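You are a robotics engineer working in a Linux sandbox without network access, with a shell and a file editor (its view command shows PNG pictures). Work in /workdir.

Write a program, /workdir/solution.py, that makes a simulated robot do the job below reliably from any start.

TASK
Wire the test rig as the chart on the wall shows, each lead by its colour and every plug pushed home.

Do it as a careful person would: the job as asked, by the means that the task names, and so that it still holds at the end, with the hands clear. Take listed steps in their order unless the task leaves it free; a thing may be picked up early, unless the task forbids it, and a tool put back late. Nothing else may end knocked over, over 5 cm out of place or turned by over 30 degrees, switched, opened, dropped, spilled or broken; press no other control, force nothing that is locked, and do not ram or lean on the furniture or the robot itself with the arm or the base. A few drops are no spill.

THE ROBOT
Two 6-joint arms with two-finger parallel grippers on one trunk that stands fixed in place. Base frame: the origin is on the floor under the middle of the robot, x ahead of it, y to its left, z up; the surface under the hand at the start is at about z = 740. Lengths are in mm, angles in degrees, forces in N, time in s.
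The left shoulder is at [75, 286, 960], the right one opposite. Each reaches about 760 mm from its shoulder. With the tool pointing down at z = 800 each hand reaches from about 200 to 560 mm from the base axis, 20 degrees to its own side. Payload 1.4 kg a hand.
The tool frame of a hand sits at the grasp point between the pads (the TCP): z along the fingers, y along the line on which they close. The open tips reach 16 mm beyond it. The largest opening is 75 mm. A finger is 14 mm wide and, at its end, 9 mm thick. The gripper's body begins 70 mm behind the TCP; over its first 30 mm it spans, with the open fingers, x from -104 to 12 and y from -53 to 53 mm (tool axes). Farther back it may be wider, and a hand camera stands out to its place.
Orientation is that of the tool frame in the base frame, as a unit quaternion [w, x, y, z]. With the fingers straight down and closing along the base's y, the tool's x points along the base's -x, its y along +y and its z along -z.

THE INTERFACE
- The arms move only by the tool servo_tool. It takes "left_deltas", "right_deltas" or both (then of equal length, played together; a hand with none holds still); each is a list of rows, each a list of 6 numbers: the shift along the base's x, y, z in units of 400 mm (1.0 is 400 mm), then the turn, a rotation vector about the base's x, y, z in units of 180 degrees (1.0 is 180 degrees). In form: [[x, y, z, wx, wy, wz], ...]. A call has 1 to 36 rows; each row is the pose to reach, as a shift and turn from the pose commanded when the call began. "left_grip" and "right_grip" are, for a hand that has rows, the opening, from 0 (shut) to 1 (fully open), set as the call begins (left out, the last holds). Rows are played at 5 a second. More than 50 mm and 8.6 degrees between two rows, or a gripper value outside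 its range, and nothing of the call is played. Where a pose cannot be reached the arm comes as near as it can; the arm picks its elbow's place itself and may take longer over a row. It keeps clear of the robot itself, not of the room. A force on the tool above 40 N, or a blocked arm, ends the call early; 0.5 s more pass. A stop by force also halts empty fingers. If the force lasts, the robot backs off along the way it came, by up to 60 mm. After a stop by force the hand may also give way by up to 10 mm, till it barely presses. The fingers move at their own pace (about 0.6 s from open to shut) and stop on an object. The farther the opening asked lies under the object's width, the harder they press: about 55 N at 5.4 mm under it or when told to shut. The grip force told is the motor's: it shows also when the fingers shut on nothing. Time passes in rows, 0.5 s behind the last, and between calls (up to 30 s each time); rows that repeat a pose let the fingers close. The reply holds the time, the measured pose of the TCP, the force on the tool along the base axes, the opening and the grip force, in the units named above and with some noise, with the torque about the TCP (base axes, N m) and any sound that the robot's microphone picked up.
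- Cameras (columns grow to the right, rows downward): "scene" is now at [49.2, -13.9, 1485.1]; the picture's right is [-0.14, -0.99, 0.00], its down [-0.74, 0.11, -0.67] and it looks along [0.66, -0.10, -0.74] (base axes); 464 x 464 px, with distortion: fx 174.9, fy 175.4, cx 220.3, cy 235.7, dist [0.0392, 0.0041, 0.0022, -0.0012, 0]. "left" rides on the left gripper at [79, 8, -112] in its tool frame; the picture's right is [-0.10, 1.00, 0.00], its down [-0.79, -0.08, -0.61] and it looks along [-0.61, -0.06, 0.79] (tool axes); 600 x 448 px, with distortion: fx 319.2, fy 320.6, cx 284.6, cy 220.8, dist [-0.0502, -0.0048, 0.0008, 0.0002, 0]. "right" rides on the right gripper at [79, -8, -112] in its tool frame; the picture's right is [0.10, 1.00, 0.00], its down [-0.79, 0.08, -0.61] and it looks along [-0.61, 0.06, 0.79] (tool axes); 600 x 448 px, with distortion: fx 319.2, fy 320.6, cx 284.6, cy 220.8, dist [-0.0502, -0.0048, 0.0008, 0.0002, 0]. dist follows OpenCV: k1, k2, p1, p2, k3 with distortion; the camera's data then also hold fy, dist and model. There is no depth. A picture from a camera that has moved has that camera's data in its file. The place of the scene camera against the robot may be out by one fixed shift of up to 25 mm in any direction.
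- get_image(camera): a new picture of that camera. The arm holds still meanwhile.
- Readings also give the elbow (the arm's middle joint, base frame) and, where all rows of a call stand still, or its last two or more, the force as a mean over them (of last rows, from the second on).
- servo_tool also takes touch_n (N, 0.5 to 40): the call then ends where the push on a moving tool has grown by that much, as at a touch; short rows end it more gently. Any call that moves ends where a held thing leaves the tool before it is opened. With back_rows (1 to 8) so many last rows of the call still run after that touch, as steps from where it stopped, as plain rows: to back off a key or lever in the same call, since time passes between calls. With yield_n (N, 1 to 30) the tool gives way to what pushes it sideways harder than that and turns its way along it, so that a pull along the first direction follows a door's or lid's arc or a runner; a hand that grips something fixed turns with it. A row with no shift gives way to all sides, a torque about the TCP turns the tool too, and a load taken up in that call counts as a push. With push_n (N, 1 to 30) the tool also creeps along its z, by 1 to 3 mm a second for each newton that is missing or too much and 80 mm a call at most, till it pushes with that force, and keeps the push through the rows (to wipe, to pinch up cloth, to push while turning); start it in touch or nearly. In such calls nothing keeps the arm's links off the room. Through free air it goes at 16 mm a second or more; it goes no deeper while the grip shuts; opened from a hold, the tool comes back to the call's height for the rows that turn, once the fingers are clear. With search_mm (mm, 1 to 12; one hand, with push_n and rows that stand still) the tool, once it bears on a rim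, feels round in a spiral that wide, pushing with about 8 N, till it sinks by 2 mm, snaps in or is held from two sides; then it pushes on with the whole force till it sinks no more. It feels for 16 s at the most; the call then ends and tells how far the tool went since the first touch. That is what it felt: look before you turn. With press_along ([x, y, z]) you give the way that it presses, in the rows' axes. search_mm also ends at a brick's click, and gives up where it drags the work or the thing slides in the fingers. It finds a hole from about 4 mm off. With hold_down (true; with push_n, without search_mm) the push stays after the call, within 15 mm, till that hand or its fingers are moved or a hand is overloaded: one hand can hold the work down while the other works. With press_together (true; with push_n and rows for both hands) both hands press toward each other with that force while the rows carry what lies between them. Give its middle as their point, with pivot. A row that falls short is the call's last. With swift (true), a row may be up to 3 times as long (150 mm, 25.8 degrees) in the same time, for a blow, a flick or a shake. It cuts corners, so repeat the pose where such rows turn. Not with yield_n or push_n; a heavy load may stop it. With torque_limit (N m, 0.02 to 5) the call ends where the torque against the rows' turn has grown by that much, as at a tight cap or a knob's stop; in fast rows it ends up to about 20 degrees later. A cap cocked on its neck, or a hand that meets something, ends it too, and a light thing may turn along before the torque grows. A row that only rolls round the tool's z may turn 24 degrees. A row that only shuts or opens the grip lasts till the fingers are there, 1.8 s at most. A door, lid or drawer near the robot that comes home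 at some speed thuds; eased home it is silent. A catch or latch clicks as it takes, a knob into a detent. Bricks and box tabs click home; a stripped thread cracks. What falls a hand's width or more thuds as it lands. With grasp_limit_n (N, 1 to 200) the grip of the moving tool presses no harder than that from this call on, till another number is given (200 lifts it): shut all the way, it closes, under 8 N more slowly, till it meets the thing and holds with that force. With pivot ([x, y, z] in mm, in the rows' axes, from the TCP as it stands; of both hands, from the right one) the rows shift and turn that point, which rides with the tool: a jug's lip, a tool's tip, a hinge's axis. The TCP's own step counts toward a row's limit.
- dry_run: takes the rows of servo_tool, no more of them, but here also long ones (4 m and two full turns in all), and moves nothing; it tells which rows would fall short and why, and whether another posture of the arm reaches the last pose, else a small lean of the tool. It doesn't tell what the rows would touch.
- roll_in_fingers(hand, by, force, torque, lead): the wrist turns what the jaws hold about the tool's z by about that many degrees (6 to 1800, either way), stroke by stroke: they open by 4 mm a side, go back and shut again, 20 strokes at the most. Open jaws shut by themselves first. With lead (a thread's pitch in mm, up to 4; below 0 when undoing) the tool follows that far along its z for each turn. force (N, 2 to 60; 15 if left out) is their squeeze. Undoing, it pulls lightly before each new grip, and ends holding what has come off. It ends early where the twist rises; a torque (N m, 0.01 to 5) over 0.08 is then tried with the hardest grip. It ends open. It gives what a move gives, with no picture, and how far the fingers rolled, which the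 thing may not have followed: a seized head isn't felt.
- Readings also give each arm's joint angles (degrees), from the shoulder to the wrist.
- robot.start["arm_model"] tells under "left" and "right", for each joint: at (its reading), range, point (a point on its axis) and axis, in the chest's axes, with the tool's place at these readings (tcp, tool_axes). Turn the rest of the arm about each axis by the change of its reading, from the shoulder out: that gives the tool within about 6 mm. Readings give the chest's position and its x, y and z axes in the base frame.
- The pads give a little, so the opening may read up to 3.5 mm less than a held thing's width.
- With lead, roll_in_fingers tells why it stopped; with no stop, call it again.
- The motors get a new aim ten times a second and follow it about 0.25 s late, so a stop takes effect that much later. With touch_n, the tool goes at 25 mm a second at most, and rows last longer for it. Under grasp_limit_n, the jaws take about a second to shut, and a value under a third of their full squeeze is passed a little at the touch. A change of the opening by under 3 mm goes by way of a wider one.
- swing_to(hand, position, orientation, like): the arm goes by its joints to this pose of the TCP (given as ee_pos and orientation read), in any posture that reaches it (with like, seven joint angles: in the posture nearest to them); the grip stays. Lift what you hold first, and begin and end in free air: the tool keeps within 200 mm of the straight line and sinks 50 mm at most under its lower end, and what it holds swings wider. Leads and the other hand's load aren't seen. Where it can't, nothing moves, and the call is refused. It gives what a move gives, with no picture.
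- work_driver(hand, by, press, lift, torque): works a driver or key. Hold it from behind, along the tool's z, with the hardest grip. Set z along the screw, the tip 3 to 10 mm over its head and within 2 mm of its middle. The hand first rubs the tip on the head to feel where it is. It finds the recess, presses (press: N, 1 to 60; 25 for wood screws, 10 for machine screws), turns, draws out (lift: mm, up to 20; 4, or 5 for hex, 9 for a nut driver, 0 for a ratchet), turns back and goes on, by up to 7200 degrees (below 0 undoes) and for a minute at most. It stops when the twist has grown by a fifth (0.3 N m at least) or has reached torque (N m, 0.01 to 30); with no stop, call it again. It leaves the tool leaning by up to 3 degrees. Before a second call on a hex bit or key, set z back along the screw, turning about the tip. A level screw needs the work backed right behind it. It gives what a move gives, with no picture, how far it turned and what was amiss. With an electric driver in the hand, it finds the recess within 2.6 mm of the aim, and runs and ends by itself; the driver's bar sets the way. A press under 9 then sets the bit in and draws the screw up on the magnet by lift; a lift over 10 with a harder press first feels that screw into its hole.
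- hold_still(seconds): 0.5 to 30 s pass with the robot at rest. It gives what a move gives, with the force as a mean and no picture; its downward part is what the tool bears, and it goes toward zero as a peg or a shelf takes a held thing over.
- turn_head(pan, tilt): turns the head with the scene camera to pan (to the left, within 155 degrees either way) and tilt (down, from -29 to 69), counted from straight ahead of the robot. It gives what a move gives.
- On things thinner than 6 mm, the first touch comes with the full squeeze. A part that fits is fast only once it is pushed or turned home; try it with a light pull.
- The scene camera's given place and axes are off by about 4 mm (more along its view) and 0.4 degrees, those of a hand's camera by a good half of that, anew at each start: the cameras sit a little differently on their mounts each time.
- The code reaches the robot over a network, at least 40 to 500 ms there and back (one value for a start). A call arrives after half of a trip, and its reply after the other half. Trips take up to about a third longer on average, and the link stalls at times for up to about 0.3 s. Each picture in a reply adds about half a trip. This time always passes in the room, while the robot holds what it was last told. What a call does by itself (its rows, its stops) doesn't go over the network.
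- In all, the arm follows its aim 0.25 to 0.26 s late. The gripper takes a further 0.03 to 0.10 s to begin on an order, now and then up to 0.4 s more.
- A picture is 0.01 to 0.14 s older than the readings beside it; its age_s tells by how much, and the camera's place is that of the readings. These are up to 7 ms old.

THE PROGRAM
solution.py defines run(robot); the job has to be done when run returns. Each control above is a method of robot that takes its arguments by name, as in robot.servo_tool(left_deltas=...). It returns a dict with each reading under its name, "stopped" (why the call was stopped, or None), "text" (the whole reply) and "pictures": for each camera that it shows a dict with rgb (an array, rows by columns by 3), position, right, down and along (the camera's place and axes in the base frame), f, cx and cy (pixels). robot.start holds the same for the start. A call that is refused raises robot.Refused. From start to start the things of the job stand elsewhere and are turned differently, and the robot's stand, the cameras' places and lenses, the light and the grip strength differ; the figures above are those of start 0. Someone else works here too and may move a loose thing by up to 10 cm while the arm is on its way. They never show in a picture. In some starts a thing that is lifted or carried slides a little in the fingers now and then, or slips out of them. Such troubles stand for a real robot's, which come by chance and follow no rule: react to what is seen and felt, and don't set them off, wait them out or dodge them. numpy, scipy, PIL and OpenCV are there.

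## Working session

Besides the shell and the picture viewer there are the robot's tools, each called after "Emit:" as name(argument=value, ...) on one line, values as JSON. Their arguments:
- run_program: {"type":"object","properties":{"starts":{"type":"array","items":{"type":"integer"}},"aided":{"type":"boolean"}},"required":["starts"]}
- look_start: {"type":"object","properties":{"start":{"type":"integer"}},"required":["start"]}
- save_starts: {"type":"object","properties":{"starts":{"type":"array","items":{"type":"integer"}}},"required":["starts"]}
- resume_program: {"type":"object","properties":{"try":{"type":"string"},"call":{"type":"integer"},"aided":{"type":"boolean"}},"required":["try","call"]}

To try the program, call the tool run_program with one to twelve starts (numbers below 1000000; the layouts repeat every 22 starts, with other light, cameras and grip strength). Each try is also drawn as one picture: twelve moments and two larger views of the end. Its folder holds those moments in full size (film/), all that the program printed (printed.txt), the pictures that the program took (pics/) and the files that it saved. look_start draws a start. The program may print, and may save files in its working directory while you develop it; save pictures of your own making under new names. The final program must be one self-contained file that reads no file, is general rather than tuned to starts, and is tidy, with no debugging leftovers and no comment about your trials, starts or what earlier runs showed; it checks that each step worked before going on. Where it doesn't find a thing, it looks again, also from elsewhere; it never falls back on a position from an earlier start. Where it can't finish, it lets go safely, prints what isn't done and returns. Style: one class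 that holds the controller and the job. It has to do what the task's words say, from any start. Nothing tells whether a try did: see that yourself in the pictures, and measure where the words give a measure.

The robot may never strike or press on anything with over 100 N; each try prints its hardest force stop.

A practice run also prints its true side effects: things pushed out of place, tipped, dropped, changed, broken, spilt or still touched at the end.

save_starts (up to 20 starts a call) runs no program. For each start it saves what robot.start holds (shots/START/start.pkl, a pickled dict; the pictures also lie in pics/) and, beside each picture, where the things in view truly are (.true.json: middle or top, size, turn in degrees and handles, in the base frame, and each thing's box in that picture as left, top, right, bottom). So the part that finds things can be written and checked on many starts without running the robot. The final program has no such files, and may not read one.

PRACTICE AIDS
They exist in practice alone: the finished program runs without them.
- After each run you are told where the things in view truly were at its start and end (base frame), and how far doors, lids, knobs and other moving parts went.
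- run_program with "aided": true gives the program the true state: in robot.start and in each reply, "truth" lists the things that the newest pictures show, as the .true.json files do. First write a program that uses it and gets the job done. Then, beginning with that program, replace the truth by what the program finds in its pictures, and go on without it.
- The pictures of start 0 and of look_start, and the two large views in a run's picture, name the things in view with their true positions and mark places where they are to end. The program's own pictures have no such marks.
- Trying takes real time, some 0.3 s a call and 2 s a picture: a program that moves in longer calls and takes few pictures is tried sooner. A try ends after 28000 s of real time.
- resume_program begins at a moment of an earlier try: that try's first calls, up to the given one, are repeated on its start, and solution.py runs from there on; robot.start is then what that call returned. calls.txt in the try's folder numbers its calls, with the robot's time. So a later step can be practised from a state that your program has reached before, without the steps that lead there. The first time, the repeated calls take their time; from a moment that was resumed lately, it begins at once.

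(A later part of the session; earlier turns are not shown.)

```bash
cd /workdir && sed -n 1,345p part2.py
```

```text
    def overlook(self, arm, point, yaw=0.0):
        """Look down on a point of the mat."""
        usual = np.clip((carry(inverse(self.base()), point)[0] - 330) / 10, -15, 15)
        for yaw, lean, height in itertools.product((yaw, 0), usual + np.array([0, 12, -12, 24]), (290, 250, 340)):
            goal = tool_pose((0, 0, 0), yaw, lean)
            eye = carry(pose(point, (0, 0, yaw)), (-height * np.tan(np.radians(lean + 20)), 0, height))
            goal[:3, 3] = eye - goal[:3, :3] @ arm.mount[:3, 3]
            if self.has_room(arm, goal):
                self.travel(arm, goal, opening=0.0)
                view = self.look(arm)
                self.track_rig(arm, view)
                return view
        return None

    def survey_points(self, side):
        nearest = carry(self.base(), (215, 0, 0))[0]
        return [np.array([x, y * side, REST_Z]) for x, y in
                ((-100, 110), (-100, 330), (max(-255, nearest), 330), (max(-255, nearest), 110))]

    @staticmethod
    def merge(plugs):
        """One entry for each plug that was seen more than once, best first."""
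        result = []
        for plug in sorted(plugs, key=lambda plug: -plug.score):
            if all(np.linalg.norm(plug.place[:3, 3] - other.place[:3, 3]) > 30 for other in result):
                result.append(plug)
        return result

    def survey(self, arm):
        """Note the plugs that lie on this arm's side of the mat."""
        for point in self.survey_points(SIDE[arm.hand]):
            view = self.overlook(arm, point)
            for colour, (device, _) in self.leads.items() if view else ():
                found = self.loose.get(colour, []) + self.spot_plugs(view, colour, device[2])
                self.loose[colour] = self.merge(found)[:2]

    def find_plug(self, colour, socket):
        """Look for the loose plug that is meant for this socket, first where it was seen last."""
        mate, = set(self.leads[colour]) - {socket}
        count = 1 if mate in self.plugged else 2
        points = self.survey_points(1) + self.survey_points(-1)
        known = self.loose.get(colour, [])[:count]
        last = self.meant_for(known, colour, socket)
        expected = np.r_[last.place[:2, 3] if last else (-150, socket[1]), REST_Z]
        if mate in self.plugged:
            anchor = np.array([-40, mate[1], REST_Z])
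            expected = anchor + (expected - anchor) * min(1.0, LEAD_REACH / np.linalg.norm(expected - anchor))
        points.sort(key=lambda point: np.linalg.norm(point - expected))
        found, yaw = [], (0, 35, -35)[self.failures[socket] % 3]
        for point in [expected] + points:
            view = self.overlook(self.arm_near(point[1], socket[1]), point, yaw)
            found = self.merge(found + (self.spot_plugs(view, colour, socket[2]) if view else []))[:count]
            sure = [plug for plug in found if plug.score > 0.75]
            self.note("seen", colour, f1(point[:2], 0), [(f1(p.place[:2, 3], 0), round(heading(p.place)), round(p.score, 2)) for p in found])  # dev
            near = [plug for plug in sure if np.linalg.norm(plug.place[:3, 3] - expected) < 120]
            if len(sure) == count:
                break
            if near and len(known) == count:
                found = near[:1] + [plug for plug in known if plug is not last]
                break
        if not found:
            raise Trouble("no loose %s plug was found" % colour)
        self.loose[colour] = found
        return self.meant_for(found, colour, socket)

    def meant_for(self, plugs, colour, socket):
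        """Of a lead's plugs the one on the side of this socket, if there is any."""
        mate, = set(self.leads[colour]) - {socket}
        return max(plugs, key=lambda plug: plug.place[1, 3] * (socket[1] - mate[1]), default=None)

    def arm_near(self, y, side):
        """The arm on this side, unless y lies well over on the other."""
        return self.arms["left" if (y if abs(y) > 180 else side) > 0 else "right"]

    def crowding(self, view, colour, place):
        """How much of the mat around a plug with this pose is taken by other leads."""
        grid = np.stack(np.meshgrid(np.arange(-40, 32, 1.5), np.arange(-28, 28.1, 1.5), -3.0), -1)[:, :, 0]
        pixels = self.pixels(view, carry(place, grid))
        if view.others is None:
            view.others = sum(self.likeness(view, other) for other in TINTS if other != colour)
            view.others = (np.minimum(view.others, 1) + 0.03 * (1 - view.free)).astype(np.float32)
        inside = self.sample(np.ones_like(view.others), pixels)
        return np.mean(self.sample(view.others, pixels) + 0.03 * (1 - inside))

    # ------------------------------------------------------------- the chart

    def read_chart(self, view):
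        """The two sockets of each colour. Empty unless the whole chart reads clearly."""

        def wall(points):
            points = CHART + np.insert(points, 0, 0.0, axis=-1)
            return self.ratios(self.sample(view.rgb, self.pixels(view, points)))

        grid = np.dstack(np.meshgrid(np.arange(-300.0, 300), np.arange(-200.0, 200)))
        tint = wall(grid)
        red = self.hue(tint - np.median(tint[100:300, 100:500], (0, 1)), "red") > 0.5
        _, _, sizes, spots = cv2.connectedComponentsWithStats(red.astype(np.uint8))
        spots = spots[(sizes[:, 2:4].max(1) < 18) & (sizes[:, 4] > 8)] + grid[0, 0]
        if len(spots) < 4:
            return {}
        pins = spots[np.linalg.norm(CHART_PINS[:, None] - spots, axis=2).argmin(1)]
        if np.ptp(pins - CHART_PINS, axis=0).max() > 30:
            return {}
        warp = cv2.getPerspectiveTransform(np.float32(CHART_PINS), np.float32(pins))
        patch = np.dstack(np.meshgrid(np.arange(-11.0, 12), np.arange(-3.0, 4)))

        def line_colour(point):
            across = wall(cv2.perspectiveTransform(patch + point, warp)).mean(0)
            across = (across - across[[0, 1, -2, -1]].mean(0))[6:-6]
            scores = {colour: self.hue(across, colour).sum() for colour in TINTS if colour != "white"}
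            colour = max(scores, key=scores.get)
            if scores[colour] > 1:
                return colour
            return "white" if np.ptp(across[:, 2]) > 0.1 else None

        ports, devices = ([line_colour(point) for point in row] for row in (CHART_PORTS, CHART_DEVICES))
        self.note("chart", ports, devices)  # dev
        if any(ports.count(colour) != 1 or devices.count(colour) != 1 for colour in TINTS):
            return {}
        leads = {colour: (DEVICES[devices.index(colour)], PORTS[ports.index(colour)]) for colour in TINTS}
        return leads if all(device[2] == port[2] for device, port in leads.values()) else {}

    def study_chart(self, arm):
        for position, lean in (((-230, 0, 300), 62), ((-250, 60 * SIDE[arm.hand], 300), 55),
                               ((-200, 0, 340), 52), ((-270, 0, 260), 68)):
            if not self.leads and self.has_room(arm, tool_pose(position, 0, lean)):
                self.travel(arm, tool_pose(position, 0, lean), opening=0.0)
                self.leads = self.read_chart(self.look(arm))

    # -------------------------------------------------------------- planning

    @staticmethod
    def hold(lean, yaw=0.0, along=-6.3):
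        """A hand's pose in the frame of a lying plug, with its fingertips just above the mat."""
        hand = tool_pose((0, 0, 0), yaw, lean)
        tips = carry(hand, list(itertools.product((-6, 6), (-3, 3), (14.7,))))
        hand[:3, 3] = -carry(hand, FINGERTIP) + (along, 0, 0)
        hand[2, 3] = -4.5 - tips[:, 2].min()
        return hand

    @staticmethod
    def twist(hold):
        """The angle between the pads and the plug in this hold."""
        return np.degrees(np.arcsin(abs(hold[0, 1])))

    def opening_for(self, hold, kind):
        return KINDS[kind].width + 13 + 0.6 * max(self.twist(hold) - 10, 0)

    def can_take(self, arm, place, hold, kind, margin=7.0, gap=8.0):
        return all(self.has_room(arm, pose((0, 0, height)) @ place @ hold, margin, gap,
                                 self.opening_for(hold, kind), 50.0) for height in (0, 50))

    def arms_for(self, socket):
        return sorted(self.arms.values(), key=lambda arm: -SIDE[arm.hand] * socket[1])

    def plan_insertion(self, place, socket, margin=7.0):
        """An arm and a hold for taking a lying plug straight into its socket, if there is one.

        The fingers flare, so the hand has to lean back to get a plug home.
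        """
        for arm in self.arms_for(socket):
            for lean, yaw in ((45, 0), (45, 10), (45, -10), (40, 0), (40, 10), (40, -10)):
                hold = self.hold(lean, yaw)
                if self.can_take(arm, place, hold, socket[2], margin) and all(
                        self.posture(arm, self.home(socket, gap) @ self.hold(lean), 7.0) is not None
                        for gap in (0, 45)):
                    return arm, hold
        return None

    def plan_turn(self, place, socket, gaps=(8.0, 2.0, -4.0)):
        """Arms and holds for taking a plug from above, most natural first.

        Near the stand or the rig the hand has to be twisted against the plug. With
        each hold comes the one that results when the shutting jaws turn the plug.
        """
        options = sorted(
            itertools.product((15, 0, -15, 30, -25, 45), (0, 12, -12, 24, -24, 35, -35, 45, -45, 55, -55),
                              (0, 180), range(1 + (socket in PORTS))),
            key=lambda o: abs(o[0] - 12) / 15 + abs(o[1]) / 6 + o[2] / 90 + 4 * o[3])
        for gap, (lean, yaw, flip, other) in itertools.product(gaps, options):
            arm, hold = self.arms_for(socket)[other], self.hold(lean, yaw + flip, -2.0)
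            if self.can_take(arm, place, hold, socket[2], gap=gap):
                yield arm, hold, self.hold(lean, flip, -2.0)

    def resting_places(self, colour, socket, view=None):
        """Poses in front of a socket in which a plug may be laid down, best first."""
        mate, = set(self.leads[colour]) - {socket}
        side = np.sign(socket[1] - mate[1])
        options = []
        for x, shift, yaw in itertools.product((-90, -120, -150, -185, -220), (-90, -60, -30, 0, 30),
                                               (40, 20, 60, 0)):
            place = pose((x, socket[1] + side * shift, REST_Z), (0, 0, side * yaw))
            slack = LEAD_REACH - np.linalg.norm(place[:2, 3] - (-40, mate[1]))
            if mate not in self.plugged or slack > 30:
                cost = abs(x + 115) / 100 + abs(shift + 20) / 100 + abs(yaw - 35) / 40
                options.append((cost + (40 * self.crowding(view, colour, place) if view else 0), place))
        return [place for _, place in sorted(options, key=lambda option: option[0])]

    # -------------------------------------------------------------- handling

    @staticmethod
    def between_jaws(place):
        """The nearest pose (tool's frame) that shut jaws allow a plug."""
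        flipped = place[1, 1] < 0
        pitch = np.degrees(np.arctan2(-place[2, 0], place[0, 0]))
        return pose(place[:3, 3] * (1, 0, 1), (0, pitch, 0)) @ pose(turn=(180 * flipped, 0, 0))

    def reach_for(self, arm, place, hold, height):
        """The hand's pose this high above a plug, turned a little if it has to be."""
        for yaw in (0, 4, -4, 8, -8):
            goal = pose((0, 0, height)) @ place @ pose(turn=(0, 0, yaw)) @ hold
            if self.posture(arm, goal) is not None:
                return goal
        raise Trouble("the plug is out of reach")

    def pick_up(self, arm, hold, plug, colour, kind):
        """Close in on a lying plug under the eye of the hand's camera, and grip it."""
        others = [other for other in self.loose[colour] if other is not plug]
        self.travel(arm, self.reach_for(arm, plug.place, hold, 50), opening=self.opening_for(hold, kind))
        view = self.look(arm)
        self.track_rig(arm, view)
        likeness, point = self.likeness(view, colour), np.r_[plug.place[:2, 3], REST_Z]
        yaws = heading(plug.place) + np.arange(-18, 19, 6)
        found = self.lying_plug(view, likeness, kind, point, yaws, 7.0)
        if found is None and self.cover(view, colour, kind, plug.place) < 0.3:
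            raise Trouble("the %s plug is not where it was seen" % colour)
        plug = found or plug
        self.note("  hover", f1(plug.place[:3, 3]), round(heading(plug.place)), round(plug.score, 2), round(plug.share, 2))  # dev
        bias = np.zeros(3)
        for height, tolerance in ((14, 0), (0, 1.0), (12, 0), (0, 1.15), (12, 0), (0, 1.5)):
            self.go(arm, self.reach_for(arm, plug.place, pose(bias) @ hold, height), speed=60.0)
            view = self.look(arm)
            found = self.follow_plug(view, colour, kind, plug)
            if found is None and self.cover(view, colour, kind, plug.place) < 0.2:
                raise Trouble("the %s plug was lost from view" % colour)
            plug = found or plug
            miss = carry(inverse(plug.place) @ self.tool(arm), FINGERTIP) - carry(hold, FINGERTIP)
            self.note("  at", height, f1(plug.place[:3, 3]), round(heading(plug.place)), found and round(found.share, 2), "miss", f1(miss))  # dev
            if np.all(np.abs(miss) < tolerance * np.array([3.0, 4.5, 3.5])):
                break
            if height == 0:
                bias -= 0.7 * np.clip(miss, -6, 6)
        else:
            raise Trouble("the fingers did not get around the %s plug" % colour)
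        self.shut_on(arm, plug.place, colour, kind, crooked=self.twist(hold) > 15)
        self.loose[colour] = others
        clear = plug.place @ pose((-30, 0, 4)) @ inverse(plug.place) @ self.tool(arm)
        if self.has_room(arm, clear, gap=8.0):      # out from under any lead that lies on the tip
            self.go(arm, clear, speed=80.0)

    def shut_on(self, arm, place, colour, kind, crooked=False):
        """Shut the fingers on a plug with this pose. A crooked grip may hold it by its corners."""
        self.grip(arm, 0.0, 6)
        self.note("  width", arm.opening, self.reply[arm.hand + "_finger_force"])  # dev
        if not 2 * HALF_HEIGHT - 4.0 < arm.opening < (34.0 if crooked else KINDS[kind].width + 0.5):
            raise Trouble("the fingers did not shut on the %s plug alone" % colour)
        arm.held = SimpleNamespace(colour=colour, kind=kind, on_edge=arm.opening < KINDS[kind].width - 4.0,
                                   place=self.between_jaws(inverse(self.tool(arm)) @ place))

    def let_go(self, arm):
        arm.held = None
        self.grip(arm, min(max(arm.opening, 11.0) + 12.5, FULL_OPENING), 4)

    @staticmethod
    def check_grip(arm):
        if arm.opening < KINDS[arm.held.kind].width - 6:
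            raise Trouble("the %s plug slipped out" % arm.held.colour)

    def measure_held(self, arm, view, other):
        """Find how the plug sits between the fingers; it may have slid.

        Its edges are those that stay put in two views with different backgrounds.
        """
        held, view.twins, fits = arm.held, [other.soft], []
        doubt = np.diag(np.array([1.0, 0.02, 1.5, 0.02, 3.0, 0.02]) ** 2)
        for z, pitch in itertools.product((0, -2.5, 2.5, -5, 5), (0, -7, 7, -14, 14, -21, 21)):
            place = inverse(arm.mount) @ held.place @ pose((0, 0, z), (0, pitch, 0))
            fit = self.fit(view, place, lambda p: self.plug_edges(view, held.kind, p), place,
                           doubt, (4, 3, 2), 0.7)
            fit.slide = difference(inverse(held.place) @ arm.mount @ fit.place, np.eye(4))
            fits.append(fit)
        best = max(fits, key=lambda fit: fit.matched * (1 + fit.share)
                   * (1 - 0.025 * np.linalg.norm(fit.slide / np.repeat([1, 3], 3))))
        self.note("  held", round(best.share, 2), round(best.matched), f1(best.slide[[0, 2, 4]]))  # dev
        if best.share > 0.4:
            held.place = arm.mount @ best.place
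        return best.share > 0.4

    def lay_down(self, arm, place):
        """Put the held plug on the mat with this pose. One that was taken on its edge is tipped over."""
        colour, goal, away = arm.held.colour, place @ inverse(arm.held.place), np.array([0, 0, 35.0])
        for side in (1, -1) if arm.held.on_edge else ():
            tilted = place @ pose(turn=(52 * side, 0, 0)) @ inverse(arm.held.place)
            tilted[2, 3] += MAT_Z + 2 - self.hand_at(tilted, 24.0)[2].min()
            if self.has_room(arm, tilted, gap=20.0):
                goal, away = tilted, place[:3, :3] @ (0, -20 * side, 8)
                break
        self.travel(arm, pose((0, 0, 20)) @ goal)
        self.go(arm, pose((0, 0, 1)) @ goal, speed=50.0)
        self.let_go(arm)
        self.loose[colour] = [SimpleNamespace(place=place, score=1.0)] + self.loose[colour]
        self.go(arm, pose(away) @ self.tool(arm), speed=100.0)

    def turn_plug(self, plug, colour, socket):
        """Lay a plug in front of its socket, turned so that it can be taken for plugging in."""
        self.note("turning", colour)  # dev
        arm = self.arms_for(socket)[0]
        places = self.resting_places(colour, socket, self.overlook(arm, np.array([-150, socket[1], REST_Z])))
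        arm, hold, place = self.choose_turn(plug.place, places, colour, socket)
        self.note("  with", arm.hand, "hold", f1(difference(hold, tool_pose((0, 0, 0)))[3:], 0), "to", f1(place[:2, 3], 0), round(heading(place)))  # dev
        stuck = self.stuck_mate(plug, colour)
        self.pick_up(arm, hold, plug, colour, socket[2])
        if stuck:
            self.tow(arm, stuck)
        self.lay_down(arm, place)

    def cramped(self, plug):
        """By how much a lying plug is too near to the robot's stand."""
        return max(STAND[0] + STAND_ROOM - carry(inverse(self.base()), plug.place[:3, 3])[0], 0.0)

    def stuck_mate(self, plug, colour):
        """The other plug of this lead, if it had better be pulled away from the stand."""
        return next((other for other in self.loose[colour] if self.cramped(other) > self.cramped(plug)), None)

    def tow(self, arm, mate):
        """Pull the other plug of the held lead away from the robot's stand."""
        side = np.sign((self.tool(arm) - mate.place)[1, 3])
        for yaw in (50, 55, 60, 65, 70):
            toward = pose(mate.place[:3, 3], (0, 0, side * yaw))
            goal = toward @ pose((LEAD_REACH + TOW, 0, TRAVEL_Z - REST_Z)) @ inverse(arm.held.place)
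            if goal[0, 3] < -70 and self.has_room(arm, goal):
                self.note("  towing", yaw, f1(goal[:3, 3], 0))  # dev
                self.travel(arm, goal)
                mate.place = toward @ pose((TOW, 0, 0), (0, 0, 180))
                return

    def choose_turn(self, start, places, colour, socket):
        """The arm, hold and new place for a plug. The lead turns a plug back a little when it is let go.

        Where no place is ideal, one is chosen that is a step on the way.
        """
        holds = list(itertools.islice(self.plan_turn(start, socket), 12))
        holds = holds[self.failures[socket] % 4:] or holds
        halfway = [place @ pose(turn=(0, 0, np.sign(heading(start)) * 50)) for place in places[:10]]
```

```bash
cd /workdir && sed -n 345,680p part2.py; cat dev.py job8.py main_dev.py mk.sh
```

```text
        halfway = [place @ pose(turn=(0, 0, np.sign(heading(start)) * 50)) for place in places[:10]]
        for options, turns in ((places[:30], (0, -25)), (places[:40], (0,)), (halfway, ())):
            for place in options:
                ends = [place @ pose(turn=(0, 0, np.sign(heading(place)) * turn)) for turn in turns]
                if all(self.plan_insertion(end, socket, 15.0) for end in ends):
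                    for arm, hold, aligned in holds:
                        if self.can_take(arm, place, aligned, socket[2], 9.0):
                            return arm, hold, place
        raise Trouble("the %s plug is out of reach" % colour)

    # ----------------------------------------------------------- plugging in

    def tip(self, arm, socket):
        """Where the held plug's tip is, counted from the mouth of a socket."""
        place = self.tool(arm) @ arm.held.place
        return carry(place, (HALF_LENGTH + KINDS[socket[2]].tip, 0, 0)) - (0, socket[1], 0)

    def aim(self, arm, socket, depth, aside=(0, 0)):
        """The hand's pose that puts the held plug's tip this deep into a socket."""
        return pose((0, *aside)) @ self.home(socket, KINDS[socket[2]].tip - depth) @ inverse(arm.held.place)

    def push(self, arm, socket, shift, forces):
        """Shift the hand as it is turned now, while it pushes the held plug toward a socket."""
        self.press(arm, pose(shift) @ self.tool(arm), np.array([0, socket[1], 0]), 10.0, forces)
        self.note("  push", max(forces), f1(self.tip(arm, socket)), self.truth(arm.held.colour, socket))  # dev

    def line_up(self, arm, socket, side):
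        """Measure the socket and the held plug, and set its tip lightly on the face just above the socket."""
        self.go(arm, self.aim(arm, socket, -28, (2 * SIDE[arm.hand], -7)), speed=60.0)
        far = self.look(arm)
        if not (self.track_rig(arm, far, socket=socket) or self.track_rig(arm, far, (14, 9, 6, 4, 2, 2))):
            raise Trouble("the rig was lost from view")
        self.note("  rig", round(far.rig.share, 2), round(far.rig.matched), f1(far.start[1:3]), f1(far.rig.change))  # dev
        self.check_grip(arm)
        self.go(arm, self.aim(arm, socket, -5, (side, 3)), speed=50.0)
        near = self.look(arm)
        self.track_rig(arm, near, (3, 2, 2))
        self.note("  rig", round(near.rig.share, 2), round(near.rig.matched), f1(near.rig.change))  # dev
        if not (self.measure_held(arm, near, far) and 32 < lean_of(self.aim(arm, socket, 0)) < 64):
            raise Trouble("the %s plug does not sit right in the fingers" % arm.held.colour)
        if np.any(np.abs(self.tip(arm, socket) - (-5, side, 3)) > (3.0, 3.5, 3.0)):
            self.note("  again", f1(self.tip(arm, socket)))  # dev
            self.go(arm, self.aim(arm, socket, -14, (side, 1)), self.aim(arm, socket, -5, (side, 3)), speed=50.0)
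            self.track_rig(arm, self.look(arm), (3, 2, 2))
        self.note("  before", f1(self.tip(arm, socket)))  # dev
        if np.linalg.norm(self.tip(arm, socket) - (-5, side, 3)) > 12:
            raise Trouble("something holds the %s plug back" % arm.held.colour)
        self.trim(arm, socket, side, 1.0)
        depth, _, height = self.tip(arm, socket)
        self.push(arm, socket, (1 - depth, 0, 4.5 - height), (0.0, 0.0))
        self.trim(arm, socket, side, 0.4)
        self.note("  trimmed", f1(self.tip(arm, socket)), self.truth(arm.held.colour, socket))  # dev

    def trim(self, arm, socket, side, tolerance):
        """Take the tip sideways by the wrist's yaw joint alone, which moves most finely."""
        for _ in range(4):
            miss = side - self.tip(arm, socket)[1]
            if abs(miss) < tolerance:
                return
            turn = miss / self.levers(arm, np.array([0, socket[1], 0]))[1, WRIST_YAW]
            slack = np.sign(turn) * (arm.leads[int(turn > 0)] - (arm.aim - arm.link))
            aim = arm.aim.copy()
            aim[WRIST_YAW] += turn + np.sign(turn) * max(slack[WRIST_YAW], 0.0)
            self.play(arm, np.linspace(arm.aim, aim, 5)[1:])

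    def poke(self, arm, socket):
        """Press the tip on the face and advance. Gives how deep it seems to have gone into the socket.

        As the soft wrist gives way to the advance, the tip slides down across the socket.
        """
        self.push(arm, socket, (0, 0, 0), (0.0, 3.5))
        touch, _, height = self.tip(arm, socket)
        for advance, level in ((max(11 - touch, 8), -1), (5, -3), (5, -4)):
            self.push(arm, socket, (advance, 0, level - height), (3.5, 3.5))
            depth, _, height = self.tip(arm, socket) - (min(touch, 1.0), 0, 0)
            if self.snapped or depth > CAUGHT or height < -2.0:
                break
        return depth

    def push_home(self, arm, socket, depth):
        """Push a held plug that is this deep in a socket all the way in, and let go of it.

        False, with the plug still in the hand, if it neither snaps nor goes that far.
        """
        length, mouth = KINDS[socket[2]].tip, self.tip(arm, socket) - (depth, 0, 0)
        for force in (17.0, 24.0):
            try:
                self.push(arm, socket, (max(length + 2 - depth, 2.0), 0, 0),
                          (3.5, 7.0, *np.linspace(7.0, force, 4)[1:], force + 0.5, *np.linspace(force, 3.5, 4)))
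            except Trouble as trouble:
                print("While pushing:", trouble)
            depth, *aside = self.tip(arm, socket) - mouth
            missed = depth < 4.0 or np.linalg.norm(aside) > 4.5
            if self.snapped or missed:
                break
        self.push(arm, socket, (0, 0, 0), (3.5, 0.0))
        if not self.snapped and (missed or depth < length - 3.0):
            return False
        self.leave_plugged(arm, socket)
        return True

    def insert(self, arm, socket):
        """Bring the held plug to its socket and push it home."""
        self.travel(arm, self.aim(arm, socket, -34, (3 * SIDE[arm.hand], -3)))
        for side in (0.0, 0.0, 1.0, -1.0, 2.0, -2.0):
            self.check_grip(arm)
            self.snapped = False
            self.line_up(arm, socket, side)
            depth = self.poke(arm, socket)
            if (self.snapped or depth > CAUGHT) and self.push_home(arm, socket, depth):
                return
        raise Trouble("the %s plug did not go into %s" % (arm.held.colour, socket[0]))

    def gap(self, view, socket):
        """How far the plug in a socket stands out from home. None if no plug is made out."""
        doubt = np.diag(np.array([3.0, 1.0, 1.0, 1.0, 1.5, 1.5]) ** 2)
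        view.soft, fits = self.ratios(view.rgb) * np.float32([1.0, 1.0, 0.6]), []
        for gap in (0, 2, 4, 7, 10):
            place = inverse(view.camera) @ self.home(socket, gap)
            fits.append(self.fit(view, place, lambda p: self.plug_edges(view, socket[2], p), place,
                                 doubt, (6, 5, 4, 3), 0.7))
        best = max(fits, key=lambda fit: fit.share)
        place = view.camera @ best.place
        cover = self.cover(view, self.plugged[socket], socket[2], place)
        self.note("  gap", socket[0], [(round(float(-HALF_LENGTH - (view.camera @ f.place)[0, 3]), 1), round(float(f.share), 2)) for f in fits], "cover", round(cover, 2), "rig", round(view.rig.share, 2), self.truth(self.plugged[socket], socket))  # dev
        self.last_gap = best.share, cover, place  # dev
        return -HALF_LENGTH - place[0, 3] if best.share > 0.4 and cover > 0.25 else None

    def side_views(self, socket):
        """Arms and poses for looking along the rig's face at a socket, best first."""
        for yaw, arm in itertools.product((80, 65, 45, 20), self.arms_for(socket)):
            for lean, side in itertools.product((0, 15, 28), (1, -1)):
                goal = tool_pose((-48, socket[1] + 12 * side, 60), yaw * side, lean)
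                if self.has_room(arm, goal, 6.0):
                    yield arm, goal

    def inspect(self, socket):
        """Look at the plug in a socket, from more than one place if need be. Gives its gap."""
        for arm, goal in itertools.islice(self.side_views(socket), 3):
            try:
                self.travel(arm, goal, opening=0.0)
                view = self.look(arm)
                gap = self.gap(view, socket) if self.track_rig(arm, view, sideways=True) else None
            except Trouble as trouble:
                print("While looking at %s: %s" % (socket[0], trouble))
                continue
            self.note("  inspect", socket[0], f1(difference(goal, tool_pose((0, 0, 0)))[3:], 0), round(view.rig.share, 2), round(view.rig.matched), f1(view.rig.change))  # dev
            if gap is not None:
                return gap
        return None

    def take_plugged(self, socket, gap):
        """Take hold of a plug that is in its socket but not home. Gives the arm."""
        place, hold = self.home(socket, gap), self.hold(48)
        arm = max(self.arms_for(socket), key=lambda arm: self.posture(arm, place @ hold) is not None)
        self.travel(arm, pose((-10, 0, 28)) @ place @ hold, opening=self.opening_for(hold, socket[2]))
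        self.track_rig(arm, self.look(arm))
        self.go(arm, place @ hold, speed=40.0)
        self.shut_on(arm, place, self.plugged[socket], socket[2])
        return arm

    def push_again(self, socket, gap):
        arm = self.take_plugged(socket, gap)
        self.snapped = False
        self.push(arm, socket, (0, 0, 0), (0.0, 3.5))
        if not self.push_home(arm, socket, KINDS[socket[2]].tip - gap):
            self.leave_plugged(arm, socket)

    def pull_out(self, socket, gap):
        """Draw a plug that will not go home out again, clear of any lead that it may have pinched."""
        arm = self.take_plugged(socket, gap)
        self.push(arm, socket, (-22, 0, 0), (0.0, -4.0, -2.0, 0.0))
        if self.tip(arm, socket)[0] > 0:
            self.leave_plugged(arm, socket)
        else:
            del self.plugged[socket]
            self.go(arm, pose((-65, 0, -12)) @ self.tool(arm), speed=60.0)

    def leave_plugged(self, arm, socket):
        self.plugged[socket] = arm.held.colour
        self.let_go(arm)
        self.go(arm, pose((-12, 0, 32)) @ self.tool(arm), speed=80.0)

    # --------------------------------------------------------------- the job

    def fetch(self, colour, socket):
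        """Get the plug for a socket into a hand, ready for plugging in. Gives that arm.

        A plug that lies badly, or has given trouble where it lies, is first laid elsewhere.
        """
        for step in range(5):
            plug = self.find_plug(colour, socket)
            settled = step > 0 or not (self.failures[socket] % 3 == 2 or self.stuck_mate(plug, colour))
            plan = settled and self.plan_insertion(plug.place, socket)
            if not plan:
                self.turn_plug(plug, colour, socket)
                continue
            arm, hold = plan
            self.note("taking", colour, arm.hand, f1(difference(hold, tool_pose((0, 0, 0)))[3:], 0))  # dev
            self.pick_up(arm, hold, plug, colour, socket[2])
            if not arm.held.on_edge:
                return arm
            self.lay_down(arm, plug.place)
        raise Trouble("the %s plug does not come to lie well" % colour)

    def connect(self, colour, socket):
        """Get a plug of this colour home in this socket."""
        self.snapped, gap = False, None
        if socket in self.plugged or self.failures[socket] % 3 == 2:
            self.plugged[socket] = colour
            gap = self.inspect(socket)
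        if gap is None:
            self.plugged.pop(socket, None)
            self.insert(self.fetch(colour, socket), socket)
            gap = self.inspect(socket)
        if gap is not None and gap > HOME_GAP:
            self.push_again(socket, gap)
            gap = self.inspect(socket)
        if not (self.snapped if gap is None else gap < MOST_GAP):
            if gap is not None and self.failures[socket] % 2:
                self.pull_out(socket, gap)
            raise Trouble("the plug is not home")
        self.seated[socket] = max(HOME_GAP, (gap or 0.0) + 0.6)

    def recover(self):
        """Lay down what the working hand holds, and take the hand up."""
        arm = self.busy
        try:
            if arm and arm.held and arm.opening > 6:
                place = self.tool(arm) @ arm.held.place
                if place[0, 3] > -50:
                    self.go(arm, pose((-25, 0, 0)) @ self.tool(arm), speed=40.0)
                self.lay_down(arm, pose((min(place[0, 3], -90), place[1, 3], REST_Z), (0, 0, heading(place))))
        except Trouble as trouble:
            print("While laying a plug down:", trouble)
        try:
            if arm:
                self.let_go(arm)
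                self.go(arm, *self.raised(arm, self.tool(arm)) or [self.tool(arm)], speed=100.0)
        except Trouble as trouble:
            print("While taking the hand up:", trouble)

    def get_arm_ready(self, arm):
        """Measure a hand's camera against its fingers, and then the arm against the rig."""
        side = SIDE[arm.hand]
        for x, y, z, lean in ((-200, 170, 150, 0), (-180, 260, 120, 10), (-150, 100, 120, 10)):
            self.travel(arm, tool_pose((x, y * side, z), 0, lean), opening=FULL_OPENING)
            if self.calibrate_mount(arm, self.look(arm)):
                break
        for x, y, z, lean in ((-150, 40, 150, 40), (-120, 20, 110, 40), (-170, 70, 170, 45), (-110, 0, 90, 35)):
            self.travel(arm, tool_pose((x, y * side, z), 0, lean), opening=0.0)
            if self.find_rig_from_hand(arm, self.look(arm)):
                return
        raise Trouble("the %s hand's camera did not find the hub" % arm.hand)

    def get_ready(self):
        self.state[:4] = (-530, 80, -778, 0)
        for arm in self.arms.values():
            self.park(arm)
        self.find_rig_from_head()
        for arm in (self.arms["right"], self.arms["left"]):
            self.get_arm_ready(arm)
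            self.study_chart(arm)
            self.survey(arm)
        if not self.leads:
            raise Trouble("the chart could not be read")
        self.note("base", f1(self.state[:4]), {c: [(f1(p.place[:2, 3], 0), round(heading(p.place)), round(p.score, 2)) for p in l] for c, l in self.loose.items()})  # dev

    def unfinished(self):
        return [(colour, socket) for colour, sockets in self.leads.items()
                for socket in sockets if socket not in self.seated]

    def rank(self, colour, socket):
        """Sorts the plugs into the order of the work.

        What has failed twice waits. The rest goes side by side and lead by lead,
        from the rig outward, and so that no lead comes to hang over loose plugs.
        """
        device, port = self.leads[colour]
        low, high = sorted((device[1], port[1]))
        others = [plug.place[:2, 3] for other, plugs in self.loose.items() if other != colour for plug in plugs]
        below = sum((x > -150) + 2 * (x > -75) for x, y in others if low - 25 < y < high + 25)
        own = self.loose.get(colour, [])
        plug = self.meant_for(own, colour, socket)
        return (self.failures[socket] // 2, -np.sign(device[1]), not {device, port} & set(self.seated), below,
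                -np.mean([plug.place[0, 3] for plug in own] or [-400]),
                self.cramped(plug) if plug else 0.0, socket is port)

    def wire(self):
        """Connect plug after plug. What fails is tried again later."""
        while True:
            due = [job for job in self.unfinished() if self.failures[job[1]] < MOST_TRIES]
            if not due:
                return
            colour, socket = min(due, key=lambda job: self.rank(*job))
            self.mark(colour, socket)  # dev
            try:
                self.connect(colour, socket)
            except Trouble as trouble:
                print("%s plug for %s: %s" % (colour, socket[0], trouble))
                self.failures[socket] += 1
                self.recover()

    def check_all(self):
        """Look at all plugs once more, since a later lead may have tugged at an earlier one."""
        wary, self.popped = self.popped, False
        for socket in sorted(self.seated, key=lambda socket: socket[1]):
            gap = self.inspect(socket)
            if wary if gap is None else gap > self.seated[socket]:
                del self.seated[socket]

    def run(self):
        try:
            self.get_ready()
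            self.wire()
            for _ in range(3):
                seated = len(self.seated)
                self.check_all()
                if len(self.seated) == seated:
                    break
                self.wire()
        except (Trouble, self.robot.Refused) as trouble:
            print("Stopped:", trouble)
            self.recover()
        try:
            if self.busy:
                self.park(self.busy)
        except (Trouble, self.robot.Refused) as trouble:
            print("While parking:", trouble)
        for colour, socket in self.unfinished():
            print("Not done: the %s plug is not home in %s" % (colour, socket[0]))
        if not self.leads:
            print("Not done: no lead is wired")
        elif not self.unfinished():
            print("All plugs are home.")


# ---- dev harness
import pickle as _pk, time as _time, traceback as _tb
class Rec:
    def __init__(s,robot): s._r=robot; s.start=robot.start; s.Refused=robot.Refused; s.log=[]; s.n=0; s.pics=0; s.last={}; s.keep('start',{},robot.start)
    def keep(s,n,k,r):
        r=dict(r); r['pictures']={c:dict(p,rgb=cv2.imencode('.png',np.ascontiguousarray(p['rgb']))[1].tobytes()) for c,p in r.get('pictures',{}).items()}
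        s.log.append((n,k,r))
    def __getattr__(s,n):
        f=getattr(s._r,n)
        def g(**k):
            r=f(**k); s.n+=1; s.pics+=n=='get_image'; s.keep(n,k,r); s.last=r
            if n=='servo_tool' and 'short' in r['text']: _print('   !!',[l for l in r['text'].split('\n') if 'short' in l],file=_LOG)
            return r
        return g
    def save(s):
        for i in range(0,len(s.log),150): _pk.dump(s.log[i:i+150],open(f'rec{i//150:02d}.pkl','wb'))
def f1(v,n=1): return '['+' '.join(f'{x:.{n}f}' for x in np.ravel(v))+']'
_LOG=None; _print=print
def _note(self,*a): _print(f'{getattr(self.robot,"n",0):4d}/{getattr(self.robot,"pics",0)-1:3d}',*a,file=_LOG,flush=True)
def print(*a,**k):
    if _LOG: _print('##',*a,file=_LOG,flush=True)
    _print(*a,**k)
def _truth(self,colour,socket):
    T=[t for t in getattr(self.robot,'last',{}).get('truth',[]) if t['name']==colour+' plug']
    if not T: return ''
    t=min(T,key=lambda t:np.linalg.norm(carry(self.base(),t['centre'])-(-13,socket[1],0)))
    return 'T'+f1(t['centre'],0)+f" {t['yaw']} {t['tilt']}"
def _snap(self):
    return _pk.dumps({k:v for k,v in self.__dict__.items() if k not in('robot','reply','rig_edges','hand_points','snaps')})
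def _mark(self,colour,socket):
    self.note('=====',colour,socket[0],'clock',self.reply['clock'],'real',round(_time.time()-_T0))
    global _MARKS; _MARKS-=1
    if _MARKS<0: raise Trouble('dev limit')
_look=RigWiring.look
def _look2(self,arm):
    if hasattr(self.robot,'keep'): self.__dict__.setdefault('snaps',[]).append((self.robot.pics,_snap(self)))
    return _look(self,arm)
RigWiring.note=_note; RigWiring.truth=_truth; RigWiring.mark=_mark; RigWiring.look=_look2
def upgrade(w): pass
_T0=_time.time(); _MARKS=26
def edge_test(w):
    colour='yellow'; socket=w.leads[colour][0]
    for k,(lean,sock) in enumerate(((0,w.leads[colour][0]),(0,w.leads[colour][1]))):
        plug=w.find_plug(colour,sock); arm,hold,_=next(w.plan_turn(plug.place,sock))
        w.pick_up(arm,hold,plug,colour,'square'); arm.held.on_edge=True
        w.lay_down(arm,pose((-130,plug.place[1,3]*0.8+30,REST_Z),(0,0,heading(plug.place)*(0.5,0.9)[k])))
        w.mark(colour,sock)
        try: w.connect(colour,sock)
        except Trouble as t: print(t); w.failures[sock]+=1; w.recover()
def run(robot):
    global _LOG; _LOG=open('log.txt','w')
    globals()['MOST_TRIES']=3
    rec=Rec(robot); w=RigWiring(rec)
    try:
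        w.get_ready()
        X=lambda p:carry(inverse(w.base()),p.place[:3,3])[0]
        keep=[c for c,l in w.loose.items() if any(X(p)<232 or p.place[0,3]>-56 and c!='blue' for p in l)]
        if not keep or any(p.score<0.9 for p in w.loose['white']): keep.append('white')
        print('keep',keep)
        if keep==['white']: edge_test(w); keep.append('yellow')
        w.leads={c:w.leads[c] for c in keep}
        w.wire(); w.park(w.busy); print('left',w.unfinished())
    except Exception: _tb.print_exc(); print(_tb.format_exc())
    finally: rec.save(); _pk.dump(w.__dict__.get('snaps'),open('snaps.pkl','wb')); print('clock',w.reply['clock'],'calls',rec.n,'pics',rec.pics,'real',round(_time.time()-_T0))
def run(robot):
    global _LOG; _LOG=open('log.txt','w')
    globals()['MOST_TRIES']=6
    rec=Rec(robot); w=RigWiring(rec)
    try: w.run()
    except Exception: _tb.print_exc(); print(_tb.format_exc())
    finally: rec.save(); _pk.dump(w.__dict__.get('snaps'),open('snaps.pkl','wb')); print('clock',w.reply['clock'],'calls',rec.n,'pics',rec.pics,'real',round(_time.time()-_T0))
#!/bin/bash
cd /workdir && cat part1.py part2.py dev.py main_dev.py > solution.py && python -c "import ast;ast.parse(open('solution.py').read())" && echo built
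```

```bash
cd /workdir && cat part1.py part2.py dev.py job8.py > solution.py && python -c "import ast;ast.parse(open('solution.py').read())" && df -h /workdir | tail -1 && du -sh runs
```

```text
/dev/vda        252G  2.0G   80G   3% /
491M	runs
```

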